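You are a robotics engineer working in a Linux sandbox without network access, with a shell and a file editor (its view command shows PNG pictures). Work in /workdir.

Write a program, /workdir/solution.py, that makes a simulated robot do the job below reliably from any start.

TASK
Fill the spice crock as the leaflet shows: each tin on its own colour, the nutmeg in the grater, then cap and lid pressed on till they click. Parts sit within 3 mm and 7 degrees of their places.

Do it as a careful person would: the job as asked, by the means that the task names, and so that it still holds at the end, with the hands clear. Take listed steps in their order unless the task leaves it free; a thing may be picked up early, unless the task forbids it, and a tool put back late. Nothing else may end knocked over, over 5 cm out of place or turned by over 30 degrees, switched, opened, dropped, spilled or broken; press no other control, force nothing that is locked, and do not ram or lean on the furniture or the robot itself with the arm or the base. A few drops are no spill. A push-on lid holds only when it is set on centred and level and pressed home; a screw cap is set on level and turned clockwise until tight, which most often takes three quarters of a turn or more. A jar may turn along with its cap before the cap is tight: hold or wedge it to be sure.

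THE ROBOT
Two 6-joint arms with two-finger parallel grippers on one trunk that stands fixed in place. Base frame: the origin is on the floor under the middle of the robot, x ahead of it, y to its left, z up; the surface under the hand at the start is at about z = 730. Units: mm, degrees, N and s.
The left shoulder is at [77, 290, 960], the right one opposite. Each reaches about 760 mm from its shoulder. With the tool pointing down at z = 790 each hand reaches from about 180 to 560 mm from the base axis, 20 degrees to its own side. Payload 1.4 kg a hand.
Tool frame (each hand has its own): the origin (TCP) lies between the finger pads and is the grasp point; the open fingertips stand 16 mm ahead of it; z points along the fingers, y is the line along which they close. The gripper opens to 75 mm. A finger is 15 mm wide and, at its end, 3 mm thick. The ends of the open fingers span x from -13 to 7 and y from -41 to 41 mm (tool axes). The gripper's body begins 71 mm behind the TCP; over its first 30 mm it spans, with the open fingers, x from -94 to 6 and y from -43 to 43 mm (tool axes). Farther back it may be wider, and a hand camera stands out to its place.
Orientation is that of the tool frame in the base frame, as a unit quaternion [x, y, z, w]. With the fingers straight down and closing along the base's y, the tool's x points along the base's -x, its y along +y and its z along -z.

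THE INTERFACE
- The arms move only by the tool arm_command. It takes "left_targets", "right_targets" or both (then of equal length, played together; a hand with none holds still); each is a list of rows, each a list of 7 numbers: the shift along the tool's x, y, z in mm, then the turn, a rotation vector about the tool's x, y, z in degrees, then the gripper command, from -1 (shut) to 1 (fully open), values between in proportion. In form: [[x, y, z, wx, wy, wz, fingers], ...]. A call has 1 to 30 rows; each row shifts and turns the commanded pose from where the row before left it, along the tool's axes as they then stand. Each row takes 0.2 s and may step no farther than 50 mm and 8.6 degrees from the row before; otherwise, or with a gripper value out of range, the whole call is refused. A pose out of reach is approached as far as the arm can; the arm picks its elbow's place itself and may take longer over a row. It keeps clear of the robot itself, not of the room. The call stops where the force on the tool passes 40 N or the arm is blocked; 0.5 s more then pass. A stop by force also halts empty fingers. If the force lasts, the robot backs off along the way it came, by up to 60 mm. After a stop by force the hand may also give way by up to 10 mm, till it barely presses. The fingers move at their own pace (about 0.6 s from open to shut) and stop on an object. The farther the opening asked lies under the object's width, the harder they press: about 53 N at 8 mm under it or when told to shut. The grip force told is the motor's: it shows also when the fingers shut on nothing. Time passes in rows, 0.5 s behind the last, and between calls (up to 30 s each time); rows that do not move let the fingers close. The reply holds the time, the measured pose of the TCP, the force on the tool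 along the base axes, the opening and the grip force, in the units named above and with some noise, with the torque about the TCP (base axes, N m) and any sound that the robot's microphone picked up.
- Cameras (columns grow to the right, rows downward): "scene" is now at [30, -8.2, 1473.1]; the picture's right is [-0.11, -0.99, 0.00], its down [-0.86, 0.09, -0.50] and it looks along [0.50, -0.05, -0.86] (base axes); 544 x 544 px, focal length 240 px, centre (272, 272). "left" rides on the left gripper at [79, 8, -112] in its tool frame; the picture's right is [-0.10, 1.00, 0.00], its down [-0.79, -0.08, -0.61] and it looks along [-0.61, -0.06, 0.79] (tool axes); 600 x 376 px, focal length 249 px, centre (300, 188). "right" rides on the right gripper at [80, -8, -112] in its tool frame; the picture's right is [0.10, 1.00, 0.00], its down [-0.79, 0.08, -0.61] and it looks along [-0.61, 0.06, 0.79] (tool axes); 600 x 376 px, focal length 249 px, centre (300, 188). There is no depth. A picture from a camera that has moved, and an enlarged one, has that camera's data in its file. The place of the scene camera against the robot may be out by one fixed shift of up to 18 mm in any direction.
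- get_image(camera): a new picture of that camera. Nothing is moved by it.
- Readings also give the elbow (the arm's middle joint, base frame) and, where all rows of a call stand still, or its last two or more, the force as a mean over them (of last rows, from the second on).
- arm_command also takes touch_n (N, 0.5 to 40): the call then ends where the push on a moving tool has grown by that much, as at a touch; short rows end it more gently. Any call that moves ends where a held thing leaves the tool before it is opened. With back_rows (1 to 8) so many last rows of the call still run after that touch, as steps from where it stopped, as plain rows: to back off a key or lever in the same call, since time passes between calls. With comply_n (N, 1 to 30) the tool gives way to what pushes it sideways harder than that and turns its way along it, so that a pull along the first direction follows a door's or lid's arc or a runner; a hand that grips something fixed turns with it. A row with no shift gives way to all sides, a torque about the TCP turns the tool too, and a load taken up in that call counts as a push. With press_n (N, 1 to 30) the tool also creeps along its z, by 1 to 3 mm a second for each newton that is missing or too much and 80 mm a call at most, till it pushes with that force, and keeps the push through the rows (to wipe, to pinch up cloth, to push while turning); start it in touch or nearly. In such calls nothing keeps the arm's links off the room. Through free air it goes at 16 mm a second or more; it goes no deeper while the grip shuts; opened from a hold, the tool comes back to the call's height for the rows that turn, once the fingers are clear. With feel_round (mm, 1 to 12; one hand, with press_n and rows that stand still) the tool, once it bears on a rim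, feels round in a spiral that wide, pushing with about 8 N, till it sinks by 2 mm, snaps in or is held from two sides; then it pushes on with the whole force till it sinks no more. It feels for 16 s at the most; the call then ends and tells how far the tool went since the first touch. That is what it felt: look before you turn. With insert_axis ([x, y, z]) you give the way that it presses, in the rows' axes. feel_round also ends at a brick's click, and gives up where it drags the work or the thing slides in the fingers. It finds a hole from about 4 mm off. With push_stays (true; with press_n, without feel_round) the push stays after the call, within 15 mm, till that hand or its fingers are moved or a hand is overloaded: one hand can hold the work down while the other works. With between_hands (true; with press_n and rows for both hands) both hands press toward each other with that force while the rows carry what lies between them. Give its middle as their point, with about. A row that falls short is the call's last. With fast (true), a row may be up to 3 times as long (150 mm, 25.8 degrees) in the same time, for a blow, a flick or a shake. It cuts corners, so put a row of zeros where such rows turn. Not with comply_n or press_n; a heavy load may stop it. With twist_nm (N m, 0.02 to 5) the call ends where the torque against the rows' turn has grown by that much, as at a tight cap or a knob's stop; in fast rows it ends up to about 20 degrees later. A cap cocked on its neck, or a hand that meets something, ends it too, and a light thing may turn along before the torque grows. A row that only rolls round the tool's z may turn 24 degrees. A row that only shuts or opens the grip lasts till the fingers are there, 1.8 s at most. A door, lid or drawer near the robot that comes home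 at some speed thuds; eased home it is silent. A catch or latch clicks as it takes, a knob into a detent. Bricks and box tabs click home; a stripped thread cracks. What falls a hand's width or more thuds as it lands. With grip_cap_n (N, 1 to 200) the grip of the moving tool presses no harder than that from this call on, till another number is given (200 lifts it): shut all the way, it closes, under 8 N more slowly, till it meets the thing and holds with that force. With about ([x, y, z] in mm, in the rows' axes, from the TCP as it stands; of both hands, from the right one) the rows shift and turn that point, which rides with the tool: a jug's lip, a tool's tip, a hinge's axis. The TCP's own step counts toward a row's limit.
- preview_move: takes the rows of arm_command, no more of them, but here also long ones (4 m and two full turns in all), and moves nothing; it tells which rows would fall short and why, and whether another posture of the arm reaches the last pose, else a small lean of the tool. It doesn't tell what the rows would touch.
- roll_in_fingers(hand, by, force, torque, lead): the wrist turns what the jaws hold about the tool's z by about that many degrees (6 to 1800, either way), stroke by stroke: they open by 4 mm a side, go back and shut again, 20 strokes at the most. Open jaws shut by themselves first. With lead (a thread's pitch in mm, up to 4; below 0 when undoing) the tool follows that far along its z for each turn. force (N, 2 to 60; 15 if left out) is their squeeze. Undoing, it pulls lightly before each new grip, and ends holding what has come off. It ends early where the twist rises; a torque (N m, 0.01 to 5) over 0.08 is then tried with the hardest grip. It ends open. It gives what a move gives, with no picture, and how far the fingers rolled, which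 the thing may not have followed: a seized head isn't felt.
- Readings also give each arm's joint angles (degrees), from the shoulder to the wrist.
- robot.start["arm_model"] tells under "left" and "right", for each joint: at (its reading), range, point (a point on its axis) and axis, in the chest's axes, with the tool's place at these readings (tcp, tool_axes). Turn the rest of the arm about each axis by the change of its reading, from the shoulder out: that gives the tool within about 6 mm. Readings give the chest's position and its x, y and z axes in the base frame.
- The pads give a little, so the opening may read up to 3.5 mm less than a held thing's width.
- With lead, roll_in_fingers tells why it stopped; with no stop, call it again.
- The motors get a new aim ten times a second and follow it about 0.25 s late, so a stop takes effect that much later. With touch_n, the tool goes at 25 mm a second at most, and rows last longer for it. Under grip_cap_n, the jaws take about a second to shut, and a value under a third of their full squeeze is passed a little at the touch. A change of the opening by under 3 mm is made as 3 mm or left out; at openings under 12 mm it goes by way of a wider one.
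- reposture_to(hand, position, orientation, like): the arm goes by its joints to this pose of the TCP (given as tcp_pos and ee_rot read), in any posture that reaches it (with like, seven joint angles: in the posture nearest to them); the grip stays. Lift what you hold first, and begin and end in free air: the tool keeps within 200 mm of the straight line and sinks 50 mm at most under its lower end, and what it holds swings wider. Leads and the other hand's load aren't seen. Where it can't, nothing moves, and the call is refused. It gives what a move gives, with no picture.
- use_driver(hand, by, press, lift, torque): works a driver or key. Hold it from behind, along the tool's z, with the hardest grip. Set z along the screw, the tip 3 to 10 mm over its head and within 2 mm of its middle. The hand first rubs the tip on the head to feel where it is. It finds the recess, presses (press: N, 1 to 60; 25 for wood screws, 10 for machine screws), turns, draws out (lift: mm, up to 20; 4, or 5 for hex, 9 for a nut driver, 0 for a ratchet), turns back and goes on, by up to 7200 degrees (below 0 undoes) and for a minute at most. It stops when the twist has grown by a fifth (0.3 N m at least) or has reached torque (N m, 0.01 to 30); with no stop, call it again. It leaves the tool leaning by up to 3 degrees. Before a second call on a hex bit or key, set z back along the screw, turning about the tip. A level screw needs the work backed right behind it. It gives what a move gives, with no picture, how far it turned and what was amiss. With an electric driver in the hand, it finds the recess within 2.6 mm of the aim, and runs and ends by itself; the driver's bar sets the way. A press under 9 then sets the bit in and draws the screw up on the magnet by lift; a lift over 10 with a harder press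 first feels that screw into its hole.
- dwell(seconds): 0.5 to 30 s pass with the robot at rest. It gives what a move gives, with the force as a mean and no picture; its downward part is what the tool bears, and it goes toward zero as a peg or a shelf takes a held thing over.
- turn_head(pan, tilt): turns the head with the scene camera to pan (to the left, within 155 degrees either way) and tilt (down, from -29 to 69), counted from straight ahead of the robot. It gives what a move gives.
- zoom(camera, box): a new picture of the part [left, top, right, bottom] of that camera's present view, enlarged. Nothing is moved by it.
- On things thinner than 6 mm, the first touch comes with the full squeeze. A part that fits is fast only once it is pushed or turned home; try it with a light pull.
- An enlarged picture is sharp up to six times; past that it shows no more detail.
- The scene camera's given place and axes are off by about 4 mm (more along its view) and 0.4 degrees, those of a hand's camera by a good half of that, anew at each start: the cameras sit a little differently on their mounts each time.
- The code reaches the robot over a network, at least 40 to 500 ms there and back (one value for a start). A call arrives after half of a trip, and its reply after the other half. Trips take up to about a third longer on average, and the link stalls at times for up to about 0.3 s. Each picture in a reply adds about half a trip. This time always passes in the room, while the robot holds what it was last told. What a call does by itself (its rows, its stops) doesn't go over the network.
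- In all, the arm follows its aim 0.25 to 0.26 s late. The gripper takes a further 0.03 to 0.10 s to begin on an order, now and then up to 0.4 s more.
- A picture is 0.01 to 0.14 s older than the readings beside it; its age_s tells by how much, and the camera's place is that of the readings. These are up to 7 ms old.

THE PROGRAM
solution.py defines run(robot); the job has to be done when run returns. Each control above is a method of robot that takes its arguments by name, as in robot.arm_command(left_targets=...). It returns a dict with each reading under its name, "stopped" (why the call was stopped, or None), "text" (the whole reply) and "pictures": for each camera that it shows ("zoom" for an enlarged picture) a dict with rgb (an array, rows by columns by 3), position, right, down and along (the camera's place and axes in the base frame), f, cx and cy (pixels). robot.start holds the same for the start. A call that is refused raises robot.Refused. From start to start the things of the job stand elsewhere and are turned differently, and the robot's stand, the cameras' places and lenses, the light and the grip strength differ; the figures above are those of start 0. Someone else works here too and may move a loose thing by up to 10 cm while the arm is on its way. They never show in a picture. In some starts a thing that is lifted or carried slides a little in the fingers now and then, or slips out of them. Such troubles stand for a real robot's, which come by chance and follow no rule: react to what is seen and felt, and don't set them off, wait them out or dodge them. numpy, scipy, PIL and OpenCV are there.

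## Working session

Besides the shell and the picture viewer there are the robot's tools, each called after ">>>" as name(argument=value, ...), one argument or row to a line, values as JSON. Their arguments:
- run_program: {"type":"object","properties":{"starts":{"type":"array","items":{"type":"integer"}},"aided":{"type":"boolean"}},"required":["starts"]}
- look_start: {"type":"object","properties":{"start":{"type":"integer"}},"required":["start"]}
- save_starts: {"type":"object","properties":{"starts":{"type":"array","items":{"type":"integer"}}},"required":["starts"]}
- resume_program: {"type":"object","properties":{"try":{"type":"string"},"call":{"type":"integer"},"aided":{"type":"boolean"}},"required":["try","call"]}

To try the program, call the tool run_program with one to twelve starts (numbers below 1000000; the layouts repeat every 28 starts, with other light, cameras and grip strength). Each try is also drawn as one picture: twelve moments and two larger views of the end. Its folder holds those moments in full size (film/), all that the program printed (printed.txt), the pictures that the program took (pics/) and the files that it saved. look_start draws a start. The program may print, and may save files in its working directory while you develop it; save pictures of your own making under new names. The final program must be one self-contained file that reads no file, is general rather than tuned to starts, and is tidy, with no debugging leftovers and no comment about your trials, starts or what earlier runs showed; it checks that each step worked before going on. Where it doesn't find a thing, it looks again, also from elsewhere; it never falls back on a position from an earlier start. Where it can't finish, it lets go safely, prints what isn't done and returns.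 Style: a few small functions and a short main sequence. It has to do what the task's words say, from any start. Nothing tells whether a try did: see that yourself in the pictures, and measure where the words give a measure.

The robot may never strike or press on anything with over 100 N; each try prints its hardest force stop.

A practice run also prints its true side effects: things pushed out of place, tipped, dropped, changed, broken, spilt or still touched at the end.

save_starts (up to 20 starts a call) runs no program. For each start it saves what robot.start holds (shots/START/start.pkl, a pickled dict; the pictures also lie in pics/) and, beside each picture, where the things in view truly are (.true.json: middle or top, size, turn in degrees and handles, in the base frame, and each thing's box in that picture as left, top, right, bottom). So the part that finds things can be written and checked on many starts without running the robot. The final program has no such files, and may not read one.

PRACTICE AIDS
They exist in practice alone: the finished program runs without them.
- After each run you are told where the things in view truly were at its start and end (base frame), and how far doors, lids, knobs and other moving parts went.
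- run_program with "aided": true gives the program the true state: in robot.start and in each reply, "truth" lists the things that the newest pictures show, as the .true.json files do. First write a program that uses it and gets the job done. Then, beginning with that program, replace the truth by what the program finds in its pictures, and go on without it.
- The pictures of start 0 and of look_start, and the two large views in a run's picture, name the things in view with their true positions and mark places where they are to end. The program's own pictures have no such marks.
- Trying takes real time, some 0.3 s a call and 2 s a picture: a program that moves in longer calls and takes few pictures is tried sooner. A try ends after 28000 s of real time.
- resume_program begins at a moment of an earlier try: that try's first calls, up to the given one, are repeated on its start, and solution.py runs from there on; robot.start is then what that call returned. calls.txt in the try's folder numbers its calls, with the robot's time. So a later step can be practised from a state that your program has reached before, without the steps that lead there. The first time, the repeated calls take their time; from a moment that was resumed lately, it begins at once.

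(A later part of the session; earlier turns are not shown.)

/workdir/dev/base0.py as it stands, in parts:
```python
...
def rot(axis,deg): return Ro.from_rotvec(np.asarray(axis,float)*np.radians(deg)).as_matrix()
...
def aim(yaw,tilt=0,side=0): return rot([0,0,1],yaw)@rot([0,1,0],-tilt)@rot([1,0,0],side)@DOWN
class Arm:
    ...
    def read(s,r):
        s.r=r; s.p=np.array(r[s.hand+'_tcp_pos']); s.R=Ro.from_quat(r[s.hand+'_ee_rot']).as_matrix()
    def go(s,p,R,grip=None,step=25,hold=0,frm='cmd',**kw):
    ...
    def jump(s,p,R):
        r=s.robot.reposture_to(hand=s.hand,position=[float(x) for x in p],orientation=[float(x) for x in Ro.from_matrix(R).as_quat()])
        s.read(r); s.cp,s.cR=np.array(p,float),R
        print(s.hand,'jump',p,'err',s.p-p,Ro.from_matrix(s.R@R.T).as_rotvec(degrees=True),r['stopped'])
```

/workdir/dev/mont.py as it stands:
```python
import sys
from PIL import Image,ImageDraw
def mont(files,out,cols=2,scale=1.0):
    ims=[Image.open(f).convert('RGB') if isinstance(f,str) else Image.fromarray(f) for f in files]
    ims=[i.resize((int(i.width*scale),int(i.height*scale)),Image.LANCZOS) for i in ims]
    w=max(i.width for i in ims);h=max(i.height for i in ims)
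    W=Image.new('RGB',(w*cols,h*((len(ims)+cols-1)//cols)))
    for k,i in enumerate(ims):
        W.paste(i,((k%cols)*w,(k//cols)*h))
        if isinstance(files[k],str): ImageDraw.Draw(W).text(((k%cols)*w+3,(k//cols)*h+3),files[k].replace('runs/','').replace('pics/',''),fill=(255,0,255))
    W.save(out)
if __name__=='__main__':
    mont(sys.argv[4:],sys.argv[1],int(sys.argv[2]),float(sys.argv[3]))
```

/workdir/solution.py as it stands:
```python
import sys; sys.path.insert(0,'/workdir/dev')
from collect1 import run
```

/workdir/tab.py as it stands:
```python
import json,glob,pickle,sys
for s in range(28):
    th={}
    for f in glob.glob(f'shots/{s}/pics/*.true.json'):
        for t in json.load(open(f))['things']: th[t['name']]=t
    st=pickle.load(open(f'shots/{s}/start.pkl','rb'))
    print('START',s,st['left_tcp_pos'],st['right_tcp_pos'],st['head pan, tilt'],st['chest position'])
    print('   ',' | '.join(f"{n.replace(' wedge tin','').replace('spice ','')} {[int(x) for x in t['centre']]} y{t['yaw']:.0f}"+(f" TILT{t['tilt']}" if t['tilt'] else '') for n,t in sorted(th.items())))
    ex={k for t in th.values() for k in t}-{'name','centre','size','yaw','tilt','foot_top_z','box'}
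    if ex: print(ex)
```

>>> run_program(
  starts=[1,2,4,5,14,15],
  aided=true,
)

```text
start 1: the program ran to its end; ended at 19 s after 26 calls; force stops 0; side effects: none; picture: runs/006_start1/film.png
truly, at the start (base frame, mm): round spice crock middle [536.0, -19.0, 759.0], turned -90.0 degrees; paprika wedge tin middle [385.0, -307.0, 752.0], turned 84.0 degrees; ginger wedge tin middle [587.0, -354.0, 764.0], turned -150.0 degrees; bay wedge tin middle [489.0, -360.0, 764.0], turned 150.0 degrees; turmeric wedge tin middle [589.0, -178.0, 764.0], turned 170.0 degrees; sumac wedge tin middle [443.0, -467.0, 764.0], turned -173.0 degrees; mace wedge tin middle [587.0, -272.0, 764.0], turned 135.0 degrees; juniper wedge tin middle [595.0, -483.0, 764.0], turned -16.0 degrees; cloves wedge tin middle [487.0, -246.0, 764.0], turned 107.0 degrees; nutmeg grater middle [392.0, 454.0, 746.0], turned -92.0 degrees; grater cap middle [500.0, 447.0, 749.0], turned 24.0 degrees; spice crock lid middle [541.0, 203.0, 775.0], turned -90.0 degrees; grey work board middle [540.0, -19.0, 738.0], turned -90.0 degrees
truly, at the end (base frame, mm): round spice crock middle [536.0, -19.0, 759.0], turned -90.0 degrees; paprika wedge tin middle [385.0, -307.0, 752.0], turned 84.0 degrees; ginger wedge tin middle [587.0, -354.0, 764.0], turned -150.0 degrees; bay wedge tin middle [489.0, -360.0, 764.0], turned 150.0 degrees; turmeric wedge tin middle [589.0, -178.0, 764.0], turned 170.0 degrees; sumac wedge tin middle [443.0, -467.0, 764.0], turned -173.0 degrees; mace wedge tin middle [587.0, -272.0, 764.0], turned 135.0 degrees; juniper wedge tin middle [595.0, -483.0, 764.0], turned -16.0 degrees; cloves wedge tin middle [487.0, -246.0, 764.0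], turned 107.0 degrees; nutmeg grater middle [392.0, 454.0, 746.0], turned -92.0 degrees; whole nutmeg middle [639.0, 414.0, 752.0], turned 97.0 degrees; grater cap middle [500.0, 447.0, 749.0], turned 24.0 degrees; spice crock lid middle [541.0, 203.0, 775.0], turned -90.0 degrees; spice crock leaflet middle [789.0, 97.0, 863.0], turned -84.0 degrees; grey work board middle [540.0, -19.0, 738.0], turned -90.0 degrees
left jump [150, 560, 1000] err [ 0.6  1.2 -1.5] [0.2 0.2 1.1] None
right jump [150, -560, 1000] err [ 1.9 -3.5 -0.5] [-0.9 -0.2 -0.3] None
right jump [ 385. -307.  852.] err [-2.2 -0.6  2.3] [0.3 0.6 1. ] None
right jump [ 579.3 -353.2  862.8] err [ 4.3 -0.3  2.9] [-0.1 -1.1  0.5] None
right jump [ 579.3 -272.4  862.8] err [-2.3  0.2 -2.8] [-0.1  0.8  0.2] None
right jump [527.2 -24.2 866.8] err [-4.1 -0.8 -3.7] [-0.3  1.1  0.4] None
right jump [250, -450, 950] err [ 1.8 -1.4 -0.2] [-0.6 -0.1 -0.9] None
left jump [525.6 -12.  880.7] err [-3.6  1.5  0.4] [ 0.5  0.6 -0.9] None
left jump [535.9 204.  894.5] err [ 9.  -0.6 -0.6] [-0.1 -2.1 -0.5] None
left jump [392. 454. 846.] err [-4.1 -1.1 -0.1] [-0.2  1.4 -0.3] None
left jump [500. 447. 849.] err [4.5 2.1 0.7] [ 0.7 -1.3 -0.3] None
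left jump [626.7 411.6 848.7] err [-13.4  -2.   -7. ] [-0.6  3.5 -0.4] None
real 1798286037.5441933 1798286072.8111782

start 2: the program ran to its end; ended at 20 s after 26 calls; force stops 0; side effects: none; picture: runs/006_start2/film.png
truly, at the start (base frame, mm): round spice crock middle [473.0, -10.0, 759.0], turned -90.0 degrees; paprika wedge tin middle [328.0, -283.0, 752.0], turned 170.0 degrees; ginger wedge tin middle [527.0, -345.0, 764.0], turned -150.0 degrees; bay wedge tin middle [429.0, -351.0, 764.0], turned 150.0 degrees; turmeric wedge tin middle [528.0, -169.0, 764.0], turned 170.0 degrees; sumac wedge tin middle [406.0, -492.0, 762.0], turned -154.0 degrees; mace wedge tin middle [526.0, -263.0, 764.0], turned 135.0 degrees; juniper wedge tin middle [571.0, -505.0, 757.0], turned 161.0 degrees; cloves wedge tin middle [423.0, -240.0, 764.0], turned -45.0 degrees; nutmeg grater middle [541.0, 427.0, 763.0], turned 1.0 degrees; whole nutmeg middle [454.0, 369.0, 752.0], turned 11.0 degrees; grater cap middle [591.0, 369.0, 745.0], turned -30.0 degrees; spice crock lid middle [477.0, 212.0, 775.0], turned -90.0 degrees; grey work board middle [477.0, -10.0, 738.0], turned -90.0 degrees
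truly, at the end (base frame, mm): round spice crock middle [473.0, -10.0, 759.0], turned -90.0 degrees; paprika wedge tin middle [328.0, -283.0, 752.0], turned 170.0 degrees; ginger wedge tin middle [527.0, -345.0, 764.0], turned -150.0 degrees; bay wedge tin middle [429.0, -351.0, 764.0], turned 150.0 degrees; turmeric wedge tin middle [528.0, -169.0, 764.0], turned 170.0 degrees; sumac wedge tin middle [406.0, -492.0, 762.0], turned -154.0 degrees; mace wedge tin middle [526.0, -263.0, 764.0], turned 135.0 degrees; juniper wedge tin middle [571.0, -505.0, 757.0], turned 161.0 degrees; cloves wedge tin middle [423.0, -240.0, 764.0], turned -45.0 degrees; nutmeg grater middle [541.0, 427.0, 763.0], turned 1.0 degrees; whole nutmeg middle [454.0, 369.0, 752.0], turned 11.0 degrees; grater cap middle [591.0, 369.0, 745.0], turned -30.0 degrees; spice crock lid middle [477.0, 212.0, 775.0], turned -90.0 degrees; grey work board middle [477.0, -10.0, 738.0], turned -90.0 degrees
left jump [150, 560, 1000] err [ 0.3  1.5 -1.7] [0.6 0.5 1.1] None
right jump [150, -560, 1000] err [ 1.7 -2.5 -1. ] [-1.1 -0.1 -0.5] None
right jump [ 406. -492.  862.] err [-3.7  0.8  2. ] [0.3 0.4 2. ] None
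right jump [ 562.7 -501.7  855.3] err [-2.7  1.1  1.4] [0.4 0.6 0.3] None
right jump [ 525.7 -344.9  864. ] err [ 9.3 -0.8  0.3] [ 0.1 -2.4  0.6] None
right jump [468.7 -13.  868.5] err [-3.1 -0.9 -1.3] [-0.2  1.   0.4] None
right jump [250, -450, 950] err [ 0.6 -0.3  0. ] [-0.5  0.5 -1.1] None
left jump [467.8  -6.1 883.1] err [-2.7 -0.2  1.3] [-0.   0.6 -0.9] None
left jump [477. 212. 895.] err [ 4.3 -0.2 -3. ] [ 0.1 -0.8 -0.1] None
left jump [537.2 426.  862.7] err [-3.5  0.6  2.1] [0.2 0.3 0.2] None
left jump [583.3 368.  843.8] err [-9.9 -1.2 -4.3] [-0.3  2.5  0. ] None
left jump [454. 369. 852.] err [ 2.1  0.  -1.7] [ 0.  -0.2  0.1] None
real 1798285972.6047382 1798286028.580664

start 4: the program ran to its end; ended at 17 s after 26 calls; force stops 0; side effects: none; picture: runs/006_start4/film.png
truly, at the start (base frame, mm): round spice crock middle [523.0, 40.0, 759.0], turned -90.0 degrees; paprika wedge tin middle [370.0, -255.0, 752.0], turned 19.0 degrees; ginger wedge tin middle [577.0, -295.0, 764.0], turned -150.0 degrees; bay wedge tin middle [479.0, -301.0, 764.0], turned 150.0 degrees; turmeric wedge tin middle [578.0, -119.0, 764.0], turned 170.0 degrees; sumac wedge tin middle [431.0, -424.0, 764.0], turned -27.0 degrees; mace wedge tin middle [576.0, -213.0, 764.0], turned 135.0 degrees; juniper wedge tin middle [612.0, -419.0, 764.0], turned 20.0 degrees; cloves wedge tin middle [374.0, -148.0, 752.0], turned 23.0 degrees; nutmeg grater middle [426.0, 453.0, 763.0], turned -62.0 degrees; whole nutmeg middle [615.0, 493.0, 752.0], turned 31.0 degrees; grater cap middle [641.0, 416.0, 745.0], turned 118.0 degrees; spice crock lid middle [482.0, 269.0, 775.0], turned 13.0 degrees
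truly, at the end (base frame, mm): round spice crock middle [523.0, 40.0, 759.0], turned -90.0 degrees; paprika wedge tin middle [370.0, -255.0, 752.0], turned 19.0 degrees; ginger wedge tin middle [577.0, -295.0, 764.0], turned -150.0 degrees; bay wedge tin middle [479.0, -301.0, 764.0], turned 150.0 degrees; turmeric wedge tin middle [578.0, -119.0, 764.0], turned 170.0 degrees; sumac wedge tin middle [431.0, -424.0, 764.0], turned -27.0 degrees; mace wedge tin middle [576.0, -213.0, 764.0], turned 135.0 degrees; juniper wedge tin middle [612.0, -419.0, 764.0], turned 20.0 degrees; cloves wedge tin middle [374.0, -148.0, 752.0], turned 23.0 degrees; nutmeg grater middle [426.0, 453.0, 763.0], turned -62.0 degrees; whole nutmeg middle [615.0, 493.0, 752.0], turned 31.0 degrees; grater cap middle [641.0, 416.0, 745.0], turned 118.0 degrees; spice crock lid middle [482.0, 269.0, 775.0], turned 13.0 degrees
left jump [150, 560, 1000] err [ 0.6  3.8 -0.5] [ 1.2 -0.1 -0.7] None
right jump [150, -560, 1000] err [-0.9  1.4  0.6] [-0.2  0.4 -0.9] None
right jump [ 569.6 -214.1  863.1] err [0.3 0.8 1. ] [ 0.3 -0.1  1.2] None
right jump [ 370. -255.  852.] err [-5.2  0.1 -0.2] [0.  1.4 0.6] None
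right jump [ 374. -148.  852.] err [2.7 1.  0.2] [ 0.7 -1.  -0.2] None
right jump [513.9  33.3 866.3] err [-2.3 -1.1  1.4] [ 0.1  0.4 -0.2] None
right jump [250, -450, 950] err [ 0.9 -1.4 -0.2] [-0.6  0.1 -1.1] None
left jump [516.3  43.8 882.8] err [-1.4 -0.4  1.6] [ 0.2  0.3 -1.1] None
left jump [482. 269. 895.] err [ 5.   0.3 -3.1] [ 0.2 -0.9 -0.3] None
left jump [426. 453. 863.] err [-4.1 -1.3 -0.6] [-0.2  1.1 -0.1] None
left jump [628.7 413.6 841.7] err [-6.9 -1.6 -0.3] [-0.1  1.7 -0.2] None
left jump [603.2 488.9 848.7] err [-2.7 -0.5 -3.9] [ 0.1  0.8 -0.1] None
real 1798285972.7055762 1798286025.8050258

start 5: the program ran to its end; ended at 18 s after 26 calls; force stops 0; side effects: none; picture: runs/006_start5/film.png
truly, at the start (base frame, mm): round spice crock middle [523.0, -60.0, 759.0], turned -90.0 degrees; paprika wedge tin middle [468.0, -284.0, 764.0], turned -115.0 degrees; ginger wedge tin middle [577.0, -395.0, 764.0], turned -150.0 degrees; bay wedge tin middle [372.0, -381.0, 752.0], turned -172.0 degrees; turmeric wedge tin middle [578.0, -219.0, 764.0], turned 170.0 degrees; sumac wedge tin middle [473.0, -529.0, 764.0], turned 10.0 degrees; mace wedge tin middle [576.0, -313.0, 764.0], turned 135.0 degrees; juniper wedge tin middle [575.0, -543.0, 761.0], turned -101.0 degrees; cloves wedge tin middle [360.0, -275.0, 752.0], turned 29.0 degrees; nutmeg grater middle [673.0, 376.0, 745.0], turned 85.0 degrees; whole nutmeg middle [499.0, 325.0, 752.0], turned 22.0 degrees; grater cap middle [443.0, 361.0, 749.0], turned -139.0 degrees; spice crock lid middle [558.0, 180.0, 775.0], turned 5.0 degrees; grey work board middle [527.0, -60.0, 738.0], turned -90.0 degrees
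truly, at the end (base frame, mm): round spice crock middle [523.0, -60.0, 759.0], turned -90.0 degrees; paprika wedge tin middle [468.0, -284.0, 764.0], turned -115.0 degrees; ginger wedge tin middle [577.0, -395.0, 764.0], turned -150.0 degrees; bay wedge tin middle [372.0, -381.0, 752.0], turned -172.0 degrees; turmeric wedge tin middle [578.0, -219.0, 764.0], turned 170.0 degrees; sumac wedge tin middle [473.0, -529.0, 764.0], turned 10.0 degrees; mace wedge tin middle [576.0, -313.0, 764.0], turned 135.0 degrees; juniper wedge tin middle [575.0, -543.0, 761.0], turned -101.0 degrees; cloves wedge tin middle [360.0, -275.0, 752.0], turned 29.0 degrees; nutmeg grater middle [673.0, 376.0, 745.0], turned 85.0 degrees; whole nutmeg middle [499.0, 325.0, 752.0], turned 22.0 degrees; grater cap middle [443.0, 361.0, 749.0], turned -139.0 degrees; spice crock lid middle [535.0, 200.0, 775.0], turned 4.0 degrees; grey work board middle [527.0, -60.0, 738.0], turned -90.0 degrees
left jump [150, 560, 1000] err [ 1.3  2.  -0.6] [0.4 0.2 1.3] None
right jump [150, -560, 1000] err [ 0.6 -3.4 -0.9] [-1.  -0.2  0.3] None
right jump [ 564.7 -538.2  858.3] err [-6.1  2.9 -0.1] [0.3 1.7 1.9] None
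right jump [ 569.5 -312.8  863.1] err [6.1 0.9 0.1] [ 0.2 -1.4  0.4] None
right jump [ 468. -284.  864.] err [ 2.1  0.2 -2.4] [ 0.2 -0.5  0.5] None
right jump [517.3 -63.  868.1] err [0.3 1.2 1.9] [ 0.4 -0.1  0.6] None
right jump [250, -450, 950] err [ 0.3 -0.6  0.5] [-0.6  0.2 -1.1] None
left jump [512.3 -51.6 880. ] err [-2.9  2.7  0.3] [ 0.8  0.5 -0.9] None
left jump [551.7 181.5 894.1] err [10.3 -1.   2.3] [-0.2 -2.6 -0.5] None
left jump [658.4 374.2 840.2] err [-12.2   0.9  -1.4] [ 0.3  2.8 -0.3] None
left jump [443. 361. 849.] err [ 6.7  1.2 -2.8] [ 0.2 -1.2 -0.3] None
left jump [499. 325. 852.] err [5.5 0.3 0.4] [ 0.  -1.6 -0.4] None
real 1798285974.1563036 1798286028.4484313

start 14: the program ran to its end; ended at 20 s after 26 calls; force stops 0; side effects: none; picture: runs/006_start14/film.png
truly, at the start (base frame, mm): round spice crock middle [524.0, 52.0, 759.0], turned -90.0 degrees; paprika wedge tin middle [363.0, -185.0, 752.0], turned -77.0 degrees; ginger wedge tin middle [575.0, -283.0, 764.0], turned -150.0 degrees; bay wedge tin middle [369.0, -295.0, 748.0], turned -86.0 degrees; turmeric wedge tin middle [576.0, -106.0, 764.0], turned 24.0 degrees; sumac wedge tin middle [451.0, -398.0, 764.0], turned 14.0 degrees; mace wedge tin middle [575.0, -202.0, 764.0], turned 135.0 degrees; juniper wedge tin middle [555.0, -437.0, 759.0], turned 144.0 degrees; cloves wedge tin middle [474.0, -168.0, 764.0], turned -122.0 degrees; nutmeg grater middle [437.0, 506.0, 763.0], turned -169.0 degrees; whole nutmeg middle [429.0, 413.0, 752.0], turned 148.0 degrees; grater cap middle [563.0, 488.0, 749.0], turned -78.0 degrees; spice crock lid middle [530.0, 274.0, 775.0], turned -90.0 degrees; grey work board middle [528.0, 52.0, 738.0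], turned -90.0 degrees
truly, at the end (base frame, mm): round spice crock middle [524.0, 52.0, 759.0], turned -90.0 degrees; paprika wedge tin middle [363.0, -185.0, 752.0], turned -77.0 degrees; ginger wedge tin middle [575.0, -283.0, 764.0], turned -150.0 degrees; bay wedge tin middle [369.0, -295.0, 748.0], turned -86.0 degrees; turmeric wedge tin middle [576.0, -106.0, 764.0], turned 24.0 degrees; sumac wedge tin middle [451.0, -398.0, 764.0], turned 14.0 degrees; mace wedge tin middle [575.0, -202.0, 764.0], turned 135.0 degrees; juniper wedge tin middle [555.0, -437.0, 759.0], turned 144.0 degrees; cloves wedge tin middle [474.0, -168.0, 764.0], turned -122.0 degrees; nutmeg grater middle [437.0, 506.0, 763.0], turned -169.0 degrees; whole nutmeg middle [429.0, 413.0, 752.0], turned 148.0 degrees; grater cap middle [563.0, 488.0, 749.0], turned -78.0 degrees; spice crock lid middle [530.0, 274.0, 775.0], turned -90.0 degrees; grey work board middle [528.0, 52.0, 738.0], turned -90.0 degrees; spice crock leaflet middle [795.0, 156.0, 863.0], turned -81.0 degrees
left jump [150, 560, 1000] err [ 1.1  1.1 -1.2] [0.3 0.2 1.3] None
right jump [150, -560, 1000] err [ 1.  -2.  -0.8] [-0.6  0.  -1.3] None
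right jump [ 369. -295.  848.] err [-2.1 -0.8  2.3] [0.2 0.6 1.2] None
right jump [ 548.8 -435.3  858.1] err [ 4.2 -0.9  1.7] [-0.4 -1.2  0.6] None
right jump [ 568.6 -203.2  863.1] err [4.3 2.1 2.7] [ 0.5 -0.9  0. ] None
right jump [514.   44.4 865.7] err [-7.2 -3.2 -5.5] [-0.8  2.1 -0.4] None
right jump [250, -450, 950] err [ 1.2 -1.4 -0.5] [-0.7 -0.2 -0.9] None
left jump [517.2  55.6 882.8] err [-2.4  1.5  1.3] [ 0.1  0.4 -1.1] None
left jump [527.4 274.1 894.9] err [5.9 1.  0.7] [ 0.1 -1.6 -0.2] None
left jump [437. 506. 863.] err [-2.4 -0.3 -1.7] [-0.1  0.8 -0.1] None
left jump [555.8 485.3 847.8] err [-7.5 -2.3  1.5] [-0.3  1.5 -0.2] None
left jump [429. 413. 852.] err [ 0.3  1.  -1.6] [-0.1  0.1  0.1] None
real 1798286032.736875 1798286068.922757

start 15: the program ran to its end; ended at 25 s after 26 calls; force stops 0; side effects: none; picture: runs/006_start15/film.png
truly, at the start (base frame, mm): round spice crock middle [484.0, -6.0, 759.0], turned -90.0 degrees; paprika wedge tin middle [440.0, -254.0, 764.0], turned 180.0 degrees; ginger wedge tin middle [537.0, -341.0, 764.0], turned -150.0 degrees; bay wedge tin middle [442.0, -331.0, 764.0], turned -173.0 degrees; turmeric wedge tin middle [538.0, -166.0, 764.0], turned 170.0 degrees; sumac wedge tin middle [399.0, -437.0, 764.0], turned 138.0 degrees; mace wedge tin middle [536.0, -259.0, 764.0], turned 135.0 degrees; juniper wedge tin middle [543.0, -453.0, 764.0], turned -30.0 degrees; cloves wedge tin middle [336.0, -155.0, 748.0], turned -92.0 degrees; nutmeg grater middle [587.0, 397.0, 763.0], turned 101.0 degrees; whole nutmeg middle [588.0, 335.0, 752.0], turned -152.0 degrees; grater cap middle [525.0, 475.0, 744.0], turned -52.0 degrees; spice crock lid middle [449.0, 229.0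, 775.0], turned 175.0 degrees
truly, at the end (base frame, mm): round spice crock middle [484.0, -6.0, 759.0], turned -90.0 degrees; paprika wedge tin middle [440.0, -254.0, 764.0], turned 180.0 degrees; ginger wedge tin middle [537.0, -341.0, 764.0], turned -150.0 degrees; bay wedge tin middle [442.0, -331.0, 764.0], turned -173.0 degrees; turmeric wedge tin middle [538.0, -166.0, 764.0], turned 170.0 degrees; sumac wedge tin middle [399.0, -437.0, 764.0], turned 138.0 degrees; mace wedge tin middle [536.0, -259.0, 764.0], turned 135.0 degrees; juniper wedge tin middle [543.0, -453.0, 764.0], turned -30.0 degrees; cloves wedge tin middle [336.0, -155.0, 748.0], turned -92.0 degrees; nutmeg grater middle [587.0, 397.0, 763.0], turned 101.0 degrees; whole nutmeg middle [588.0, 335.0, 752.0], turned -152.0 degrees; grater cap middle [525.0, 475.0, 744.0], turned -52.0 degrees; spice crock lid middle [449.0, 229.0, 775.0], turned 175.0 degrees; grey work board middle [488.0, -6.0, 738.0], turned -90.0 degrees; spice crock leaflet middle [720.0, -25.0, 863.0], turned -88.0 degrees
left jump [150, 560, 1000] err [-0.6 -1.8  0.3] [0.1 0.5 0.4] None
right jump [150, -560, 1000] err [-0.4  0.1  0.3] [-0.2  0.3 -0.6] None
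right jump [ 336. -155.  848.] err [-1.5 -0.5  1.7] [0.3 0.6 0.8] None
right jump [ 399. -437.  864.] err [ 2.7 -1.6  0.6] [-0.6 -0.9  0.7] None
right jump [ 534.2 -167.1  863.7] err [2.9 1.7 0.2] [ 0.8 -1.  -0.3] None
right jump [478.7  -9.7 868.1] err [-4.9 -2.2 -2.9] [-0.5  1.3 -0.4] None
right jump [250, -450, 950] err [ 0.2 -0.6  0.3] [-0.6  0.3 -0.9] None
left jump [477.7  -1.5 882.8] err [-2.5  1.5  1.6] [ 0.1  0.6 -0.8] None
left jump [449. 229. 895.] err [ 4.  -0.9 -2.6] [ 0.2 -0.6 -0.1] None
left jump [579.4 395.6 861.8] err [-3.7 -0.4  1.2] [-0.   0.7  0.4] None
left jump [521.3 473.6 843.7] err [4.9 1.4 2.9] [ 0.7 -1.4  0.5] None
left jump [580.3 334.5 850.8] err [-5.1 -1.4 -3.3] [-0.3  1.5 -0. ] None
real 1798285971.1873996 1798286033.9538865
```

```bash
cd /workdir
python3 dev/mont.py pics/m.png 3 0.75 runs/006_start{1,2,5,15}/pics/00{5,6,7}_zoom.png
```

```text
(no output)
```

View /workdir/pics/m.png

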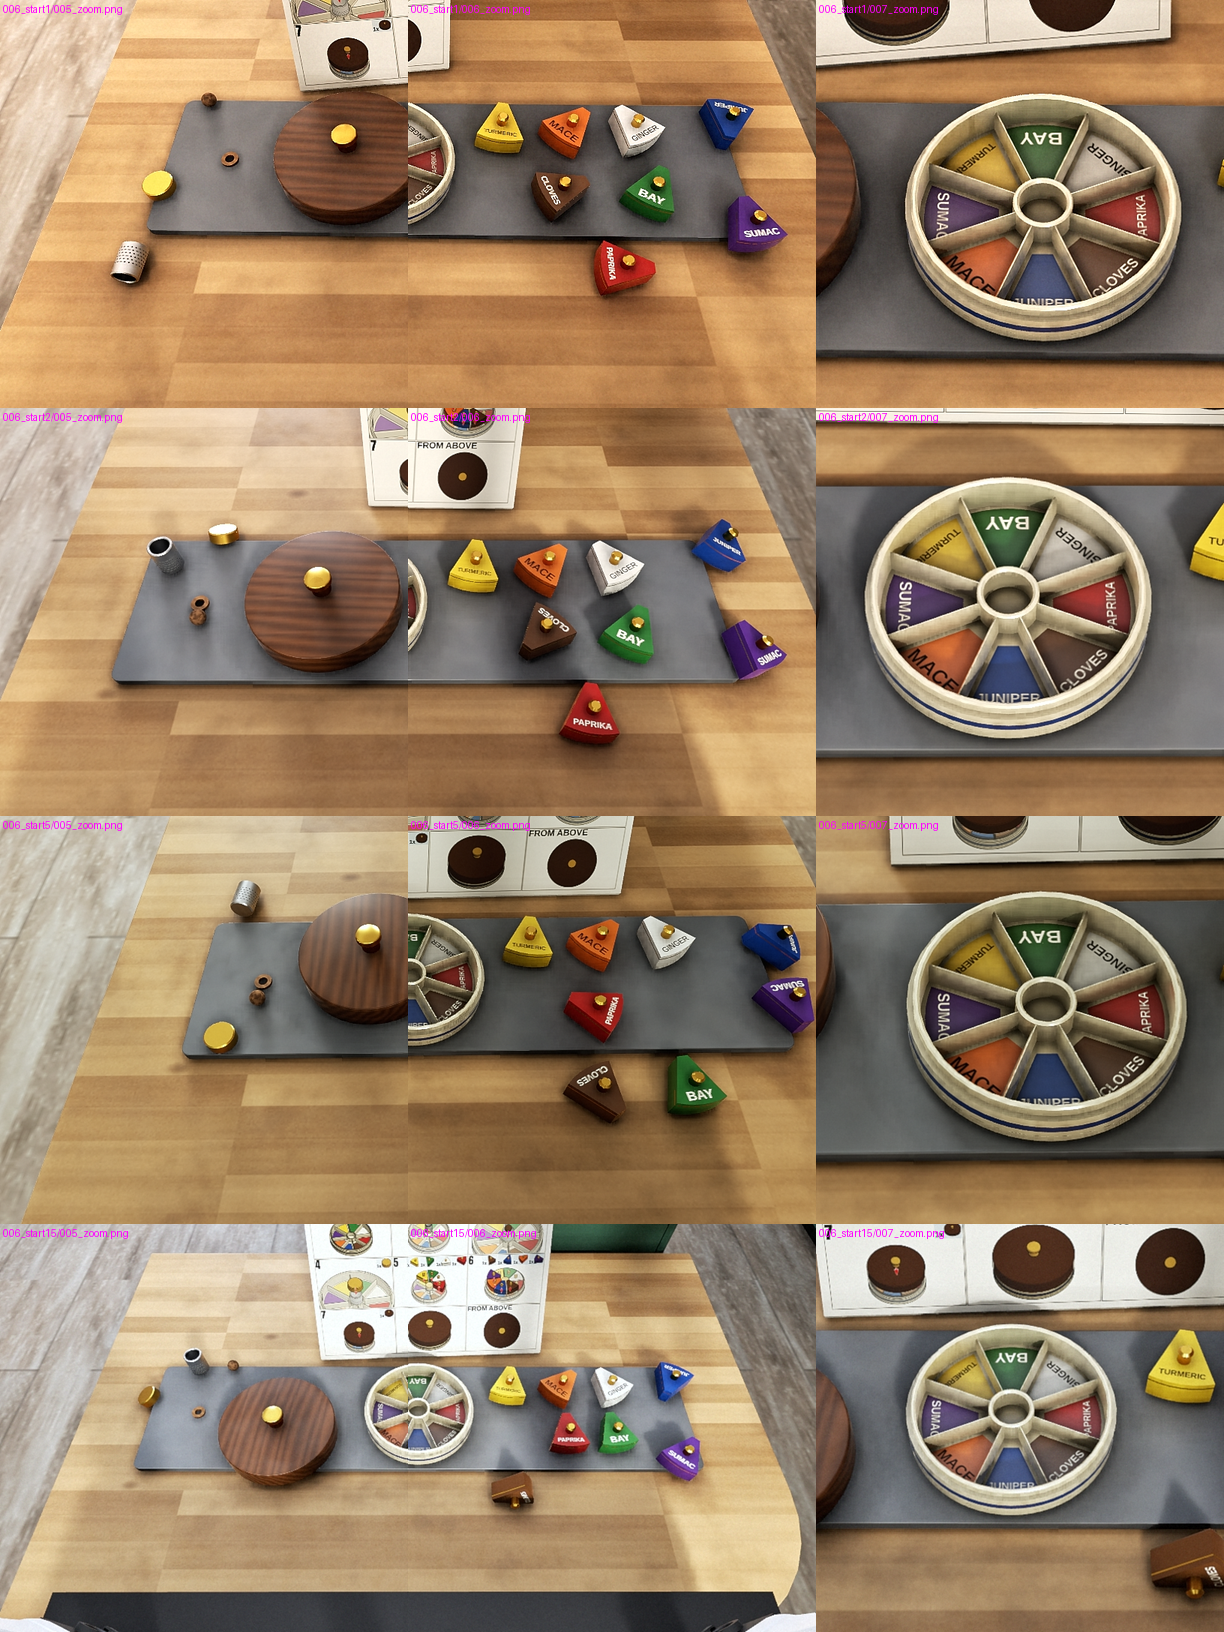

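```bash
cd /workdir; python3 - <<'E'
import pickle,sys
sys.path.insert(0,'dev')
from mont import mont
D={s:pickle.load(open(f'runs/006_start{s}/data.pkl','rb')) for s in (1,2,4,5,14,15)}
def g(s,tag,k=0): return [x for x in D[s]['shots'] if tag in x['tag']][k]['pic']['rgb']
mont([g(1,'nutmeg grater'),g(5,'nutmeg grater'),g(2,'nutmeg grater'),g(2,'cap'),g(14,'cap'),g(5,'whole'),g(5,'lid'),g(15,'cloves'),g(14,'bay'),g(2,'juniper'),g(15,'round',1),g(1,'round',0)],'pics/m.png',3,0.8)
for s in D: print(s,[(x['tag'][:5],x['pic']['f']) for x in D[s]['shots']][:9:2])
E
```

```text
1 [('scene', 276.2), ('sr', 883.9), ('papri', 439.6), ('mace ', 439.6), ('round', 439.6)]
2 [('scene', 281.9), ('sr', 902.1), ('sumac', 439.6), ('ginge', 439.6), ('round', 439.6)]
4 [('scene', 230.6), ('sr', 738.0), ('mace ', 439.6), ('clove', 439.6), ('round', 439.6)]
5 [('scene', 281.5), ('sr', 900.9), ('junip', 439.6), ('papri', 439.6), ('round', 439.6)]
14 [('scene', 212.8), ('sr', 681.0), ('bay w', 439.6), ('mace ', 439.6), ('round', 439.6)]
15 [('scene', 207.4), ('sr', 663.5), ('clove', 439.6), ('turme', 439.6), ('round', 439.6)]
```

View /workdir/pics/m.png

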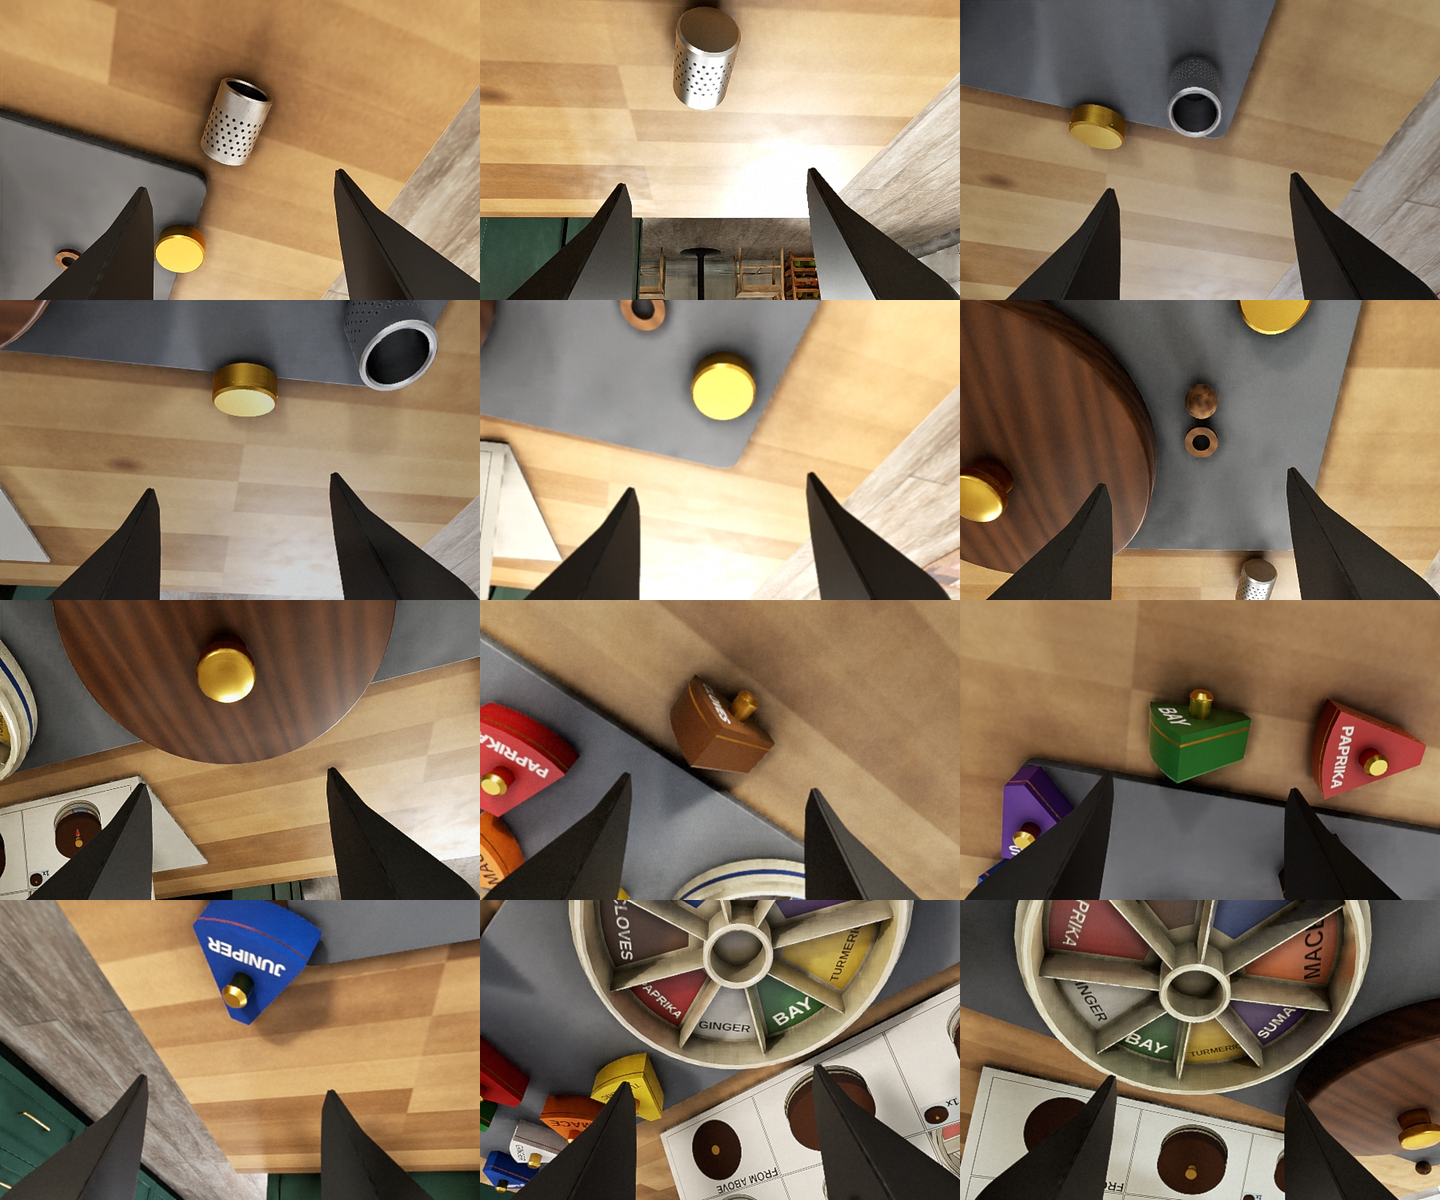

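```bash
cd /workdir; cat > dev/collect2.py <<'E'
import sys; sys.path.insert(0,'/workdir/dev')
from base0 import *
import base0,builtins
from kin import ik
def project(c,P):
    d=np.asarray(P,float)-c['position']
    return np.array([d@c['right'],d@c['down']])/(d@c['along'])*c['f']+[c['cx'],c['cy']]
def run(robot):
    log=open('log.txt','w');base0.print=lambda *a:builtins.print(*a,file=log,flush=True)
    out=[];truth={t['name']:t for t in robot.start['truth']}
    L,R=Arm(robot,'left'),Arm(robot,'right')
    def keep(tag,r,arm=None):
        p=list(r['pictures'].values())[0]
        for t in r['truth']: truth[t['name']]=t
        out.append(dict(tag=tag,pic=p,hand=arm and arm.hand,read=arm and {k:v for k,v in arm.r.items() if k not in('pictures','truth')},cmd=arm and (arm.cp,arm.cR)))
        return p
    def shot(A,tag,P,half):
        c=dict(position=A.p+A.R@[79.5,8 if A.hand=='left' else -8,-112],f=249,cx=300,cy=188)
        s=1 if A.hand=='left' else -1
        c.update(right=A.R@[-.1*s,1,0],down=A.R@[-.79,-.08*s,-.61],along=A.R@[-.61,-.06*s,.79])
        u=project(c,P);h=min(half*249/np.linalg.norm(P-c['position']),186)
        u=np.clip(u,[h*1.596,h],[600-h*1.596,376-h])
        keep(tag,robot.zoom(camera=A.hand,box=[int(u[0]-h*1.596),int(u[1]-h),int(u[0]+h*1.596),int(u[1]+h)]),A)
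    def at(A,P,yaw,tilt,dist):
        Rr=aim(yaw,tilt)
        A.jump(np.array(P)-Rr@[-.61,0,.79]*dist-Rr@[79.5,0,-112]+Rr@[0,0,0],Rr)
    C=np.array([473,-10,765.])
    L.jump([150,560,1000],aim(30))
    for yaw,tilt,dist in ((35,-10,270),(35,5,240),(0,0,260),(70,10,240),(35,25,260)):
        at(R,C,yaw,tilt,dist);shot(R,'crock',C,115)
        if tilt in(5,25):
            shot(R,'crockhub',C,40); shot(R,'crocknear',C+rot([0,0,1],yaw)@[-70,0,0],45)
        if tilt==5: shot(R,'crockfar',C+rot([0,0,1],yaw)@[70,0,0],45)
    R.jump([350,-250,900],aim(0))
    T=np.array([411,-311,764.])
    for yaw,tilt,dist in ((0,-25,210),(0,0,200),(50,10,200),(-50,10,200),(0,30,230)):
        at(R,T,yaw,tilt,dist);shot(R,'bay',T,55)
    R.jump([350,-100,900],aim(0))
    for tag,P,h,views in (('lid',[477,212,780.],110,((0,0,270),(0,30,300))),('grater',[537,437,763.],40,((15,0,210),(15,25,220))),('cap',[396,386,749.],35,((15,0,190),(15,30,220))),('nutmeg',[534,389,752.],30,((10,5,190),))):
        for yaw,tilt,dist in views:
            L.jump(L.p+[0,0,40] if L.p[2]<900 else L.p,L.R)
            at(L,np.array(P),yaw,tilt,dist);shot(L,tag,np.array(P),h)
            if tag=='lid' and tilt: shot(L,'lidknob',np.array([477,212,795.]),40)
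    L.jump([330,150,1000],aim(-90,45))
    R.jump([330,-100,1000],aim(0))
    keep('grip',robot.get_image(camera='left'),L)
    R.go(R.cp,R.cR,grip=-0.6,hold=3)
    keep('own',robot.get_image(camera='right'),R)
    shot(L,'griptip',R.p-[0,0,-20],70)
    R.jump([330,-100,1000],aim(90))
    keep('grip',robot.get_image(camera='left'),L)
    shot(L,'griptip',R.p-[0,0,-20],70)
    pickle.dump(dict(shots=out,truth=truth),open('data.pkl','wb'))
E
echo "import sys; sys.path.insert(0,'/workdir/dev')
from collect2 import run" > solution.py
```

```text
(no output)
```

>>> run_program(
  starts=[0],
  aided=true,
)

```text
start 0: the program crashed; ended at 2 s after 2 calls; force stops 0; side effects: none; picture: runs/007_start0/film.png
truly, at the start (base frame, mm): round spice crock middle [473.0, -10.0, 759.0], turned -90.0 degrees; paprika wedge tin middle [325.0, -212.0, 752.0], turned 14.0 degrees; ginger wedge tin middle [527.0, -345.0, 764.0], turned -150.0 degrees; bay wedge tin middle [411.0, -311.0, 764.0], turned 91.0 degrees; turmeric wedge tin middle [528.0, -169.0, 764.0], turned 170.0 degrees; sumac wedge tin middle [395.0, -463.0, 764.0], turned 32.0 degrees; mace wedge tin middle [526.0, -263.0, 764.0], turned 135.0 degrees; juniper wedge tin middle [574.0, -437.0, 764.0], turned -90.0 degrees; cloves wedge tin middle [422.0, -207.0, 764.0], turned 140.0 degrees; nutmeg grater middle [537.0, 437.0, 763.0], turned 24.0 degrees; whole nutmeg middle [534.0, 389.0, 752.0], turned -67.0 degrees; grater cap middle [396.0, 386.0, 749.0], turned -45.0 degrees; spice crock lid middle [477.0, 212.0, 775.0], turned -90.0 degrees; grey work board middle [477.0, -10.0, 738.0], turned -90.0 degrees
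truly, at the end (base frame, mm): round spice crock middle [473.0, -10.0, 759.0], turned -90.0 degrees; paprika wedge tin middle [325.0, -212.0, 752.0], turned 14.0 degrees; ginger wedge tin middle [527.0, -345.0, 764.0], turned -150.0 degrees; bay wedge tin middle [411.0, -311.0, 764.0], turned 91.0 degrees; turmeric wedge tin middle [528.0, -169.0, 764.0], turned 170.0 degrees; sumac wedge tin middle [395.0, -463.0, 764.0], turned 32.0 degrees; mace wedge tin middle [526.0, -263.0, 764.0], turned 135.0 degrees; juniper wedge tin middle [574.0, -437.0, 764.0], turned -90.0 degrees; cloves wedge tin middle [422.0, -207.0, 764.0], turned 140.0 degrees; nutmeg grater middle [537.0, 437.0, 763.0], turned 24.0 degrees; whole nutmeg middle [534.0, 389.0, 752.0], turned -67.0 degrees; grater cap middle [396.0, 386.0, 749.0], turned -45.0 degrees; spice crock lid middle [477.0, 212.0, 775.0], turned -90.0 degrees; grey work board middle [477.0, -10.0, 738.0], turned -90.0 degrees
Traceback (most recent call last):
  File "/workdir/dev/collect2.py", line 30, in run
    at(R,C,yaw,tilt,dist);shot(R,'crock',C,115)
    ~~^^^^^^^^^^^^^^^^^^^
  File "/workdir/dev/collect2.py", line 26, in at
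    A.jump(np.array(P)-Rr@[-.61,0,.79]*dist-Rr@[79.5,0,-112]+Rr@[0,0,0],Rr)
    ~~~~~~^^^^^^^^^^^^^^^^^^^^^^^^^^^^^^^^^^^^^^^^^^^^^^^^^^^^^^^^^^^^^^^^^
  File "/workdir/dev/base0.py", line 28, in jump
    r=s.robot.reposture_to(hand=s.hand,position=[float(x) for x in p],orientation=[float(x) for x in Ro.from_matrix(R).as_quat()])
Refused: it found no way there; nothing moved
```

```bash
cd /workdir; python3 - <<'E'
s=open('dev/collect2.py').read()
s=s.replace("""        Rr=aim(yaw,tilt)
        A.jump(np.array(P)-Rr@[-.61,0,.79]*dist-Rr@[79.5,0,-112]+Rr@[0,0,0],Rr)
""","""        for t in range(tilt,60,2):
            Rr=aim(yaw,t);p=np.array(P)-Rr@[-.61,0,.79]*dist-Rr@[79.5,0,-112]
            p[2]=max(p[2],835)
            q,d=ik(A.hand,p,Rr)
            if d<503 and abs(q[3])<86:break
        try: A.jump(p,Rr)
        except robot.Refused as e: print(P,yaw,tilt,e)
""")
open('dev/collect2.py','w').write(s)
E
```

```text
(no output)
```

>>> run_program(
  starts=[0],
  aided=true,
)

```text
start 0: the program ran to its end; ended at 43 s after 59 calls; force stops 0; side effects: none; picture: runs/008_start0/film.png
truly, at the start (base frame, mm): round spice crock middle [473.0, -10.0, 759.0], turned -90.0 degrees; paprika wedge tin middle [325.0, -212.0, 752.0], turned 14.0 degrees; ginger wedge tin middle [527.0, -345.0, 764.0], turned -150.0 degrees; bay wedge tin middle [411.0, -311.0, 764.0], turned 91.0 degrees; turmeric wedge tin middle [528.0, -169.0, 764.0], turned 170.0 degrees; sumac wedge tin middle [395.0, -463.0, 764.0], turned 32.0 degrees; mace wedge tin middle [526.0, -263.0, 764.0], turned 135.0 degrees; juniper wedge tin middle [574.0, -437.0, 764.0], turned -90.0 degrees; cloves wedge tin middle [422.0, -207.0, 764.0], turned 140.0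 degrees; nutmeg grater middle [537.0, 437.0, 763.0], turned 24.0 degrees; whole nutmeg middle [534.0, 389.0, 752.0], turned -67.0 degrees; grater cap middle [396.0, 386.0, 749.0], turned -45.0 degrees; spice crock lid middle [477.0, 212.0, 775.0], turned -90.0 degrees; grey work board middle [477.0, -10.0, 738.0], turned -90.0 degrees
truly, at the end (base frame, mm): round spice crock middle [473.0, -10.0, 759.0], turned -90.0 degrees; paprika wedge tin middle [325.0, -212.0, 752.0], turned 14.0 degrees; ginger wedge tin middle [527.0, -345.0, 764.0], turned -150.0 degrees; bay wedge tin middle [411.0, -311.0, 764.0], turned 91.0 degrees; turmeric wedge tin middle [528.0, -169.0, 764.0], turned 170.0 degrees; sumac wedge tin middle [395.0, -463.0, 764.0], turned 32.0 degrees; mace wedge tin middle [526.0, -263.0, 764.0], turned 135.0 degrees; juniper wedge tin middle [574.0, -437.0, 764.0], turned -90.0 degrees; cloves wedge tin middle [422.0, -207.0, 764.0], turned 140.0 degrees; nutmeg grater middle [537.0, 437.0, 763.0], turned 24.0 degrees; grater cap middle [396.0, 386.0, 749.0], turned -45.0 degrees; spice crock lid middle [477.0, 212.0, 775.0], turned -90.0 degrees; grey work board middle [477.0, -10.0, 738.0], turned -90.0 degrees
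```

```bash
cd /workdir; python3 - <<'E'
import pickle,sys
sys.path.insert(0,'dev')
from mont import mont
D=pickle.load(open('runs/008_start0/data.pkl','rb'))['shots']
print([(i,x['tag'],x['pic']['f']) for i,x in enumerate(D)])
mont([D[i]['pic']['rgb'] for i in (2,3,4,7,8,9)],'pics/m.png',2,1)
mont([D[i]['pic']['rgb'] for i in (10,14,16,17,18,19,21,22,23,24,25,27)],'pics/m2.png',3,0.8)
E
```

```text
[(0, 'crock', 437.7), (1, 'crock', 398.5), (2, 'crockhub', 1149.7), (3, 'crocknear', 849.2), (4, 'crockfar', 1232.4), (5, 'crock', 420.0), (6, 'crock', 400.7), (7, 'crock', 448.8), (8, 'crockhub', 1299.6), (9, 'crocknear', 905.8), (10, 'bay', 708.3), (11, 'bay', 770.4), (12, 'bay', 774.0), (13, 'bay', 767.7), (14, 'bay', 867.2), (15, 'lid', 463.7), (16, 'lid', 524.4), (17, 'lidknob', 1419.1), (18, 'grater', 1040.7), (19, 'grater', 1156.3), (20, 'cap', 1200.8), (21, 'cap', 1357.4), (22, 'nutmeg', 1410.0), (23, 'grip', 249.1), (24, 'own', 249.1), (25, 'griptip', 1040.7), (26, 'grip', 249.1), (27, 'griptip', 1045.1)]
```

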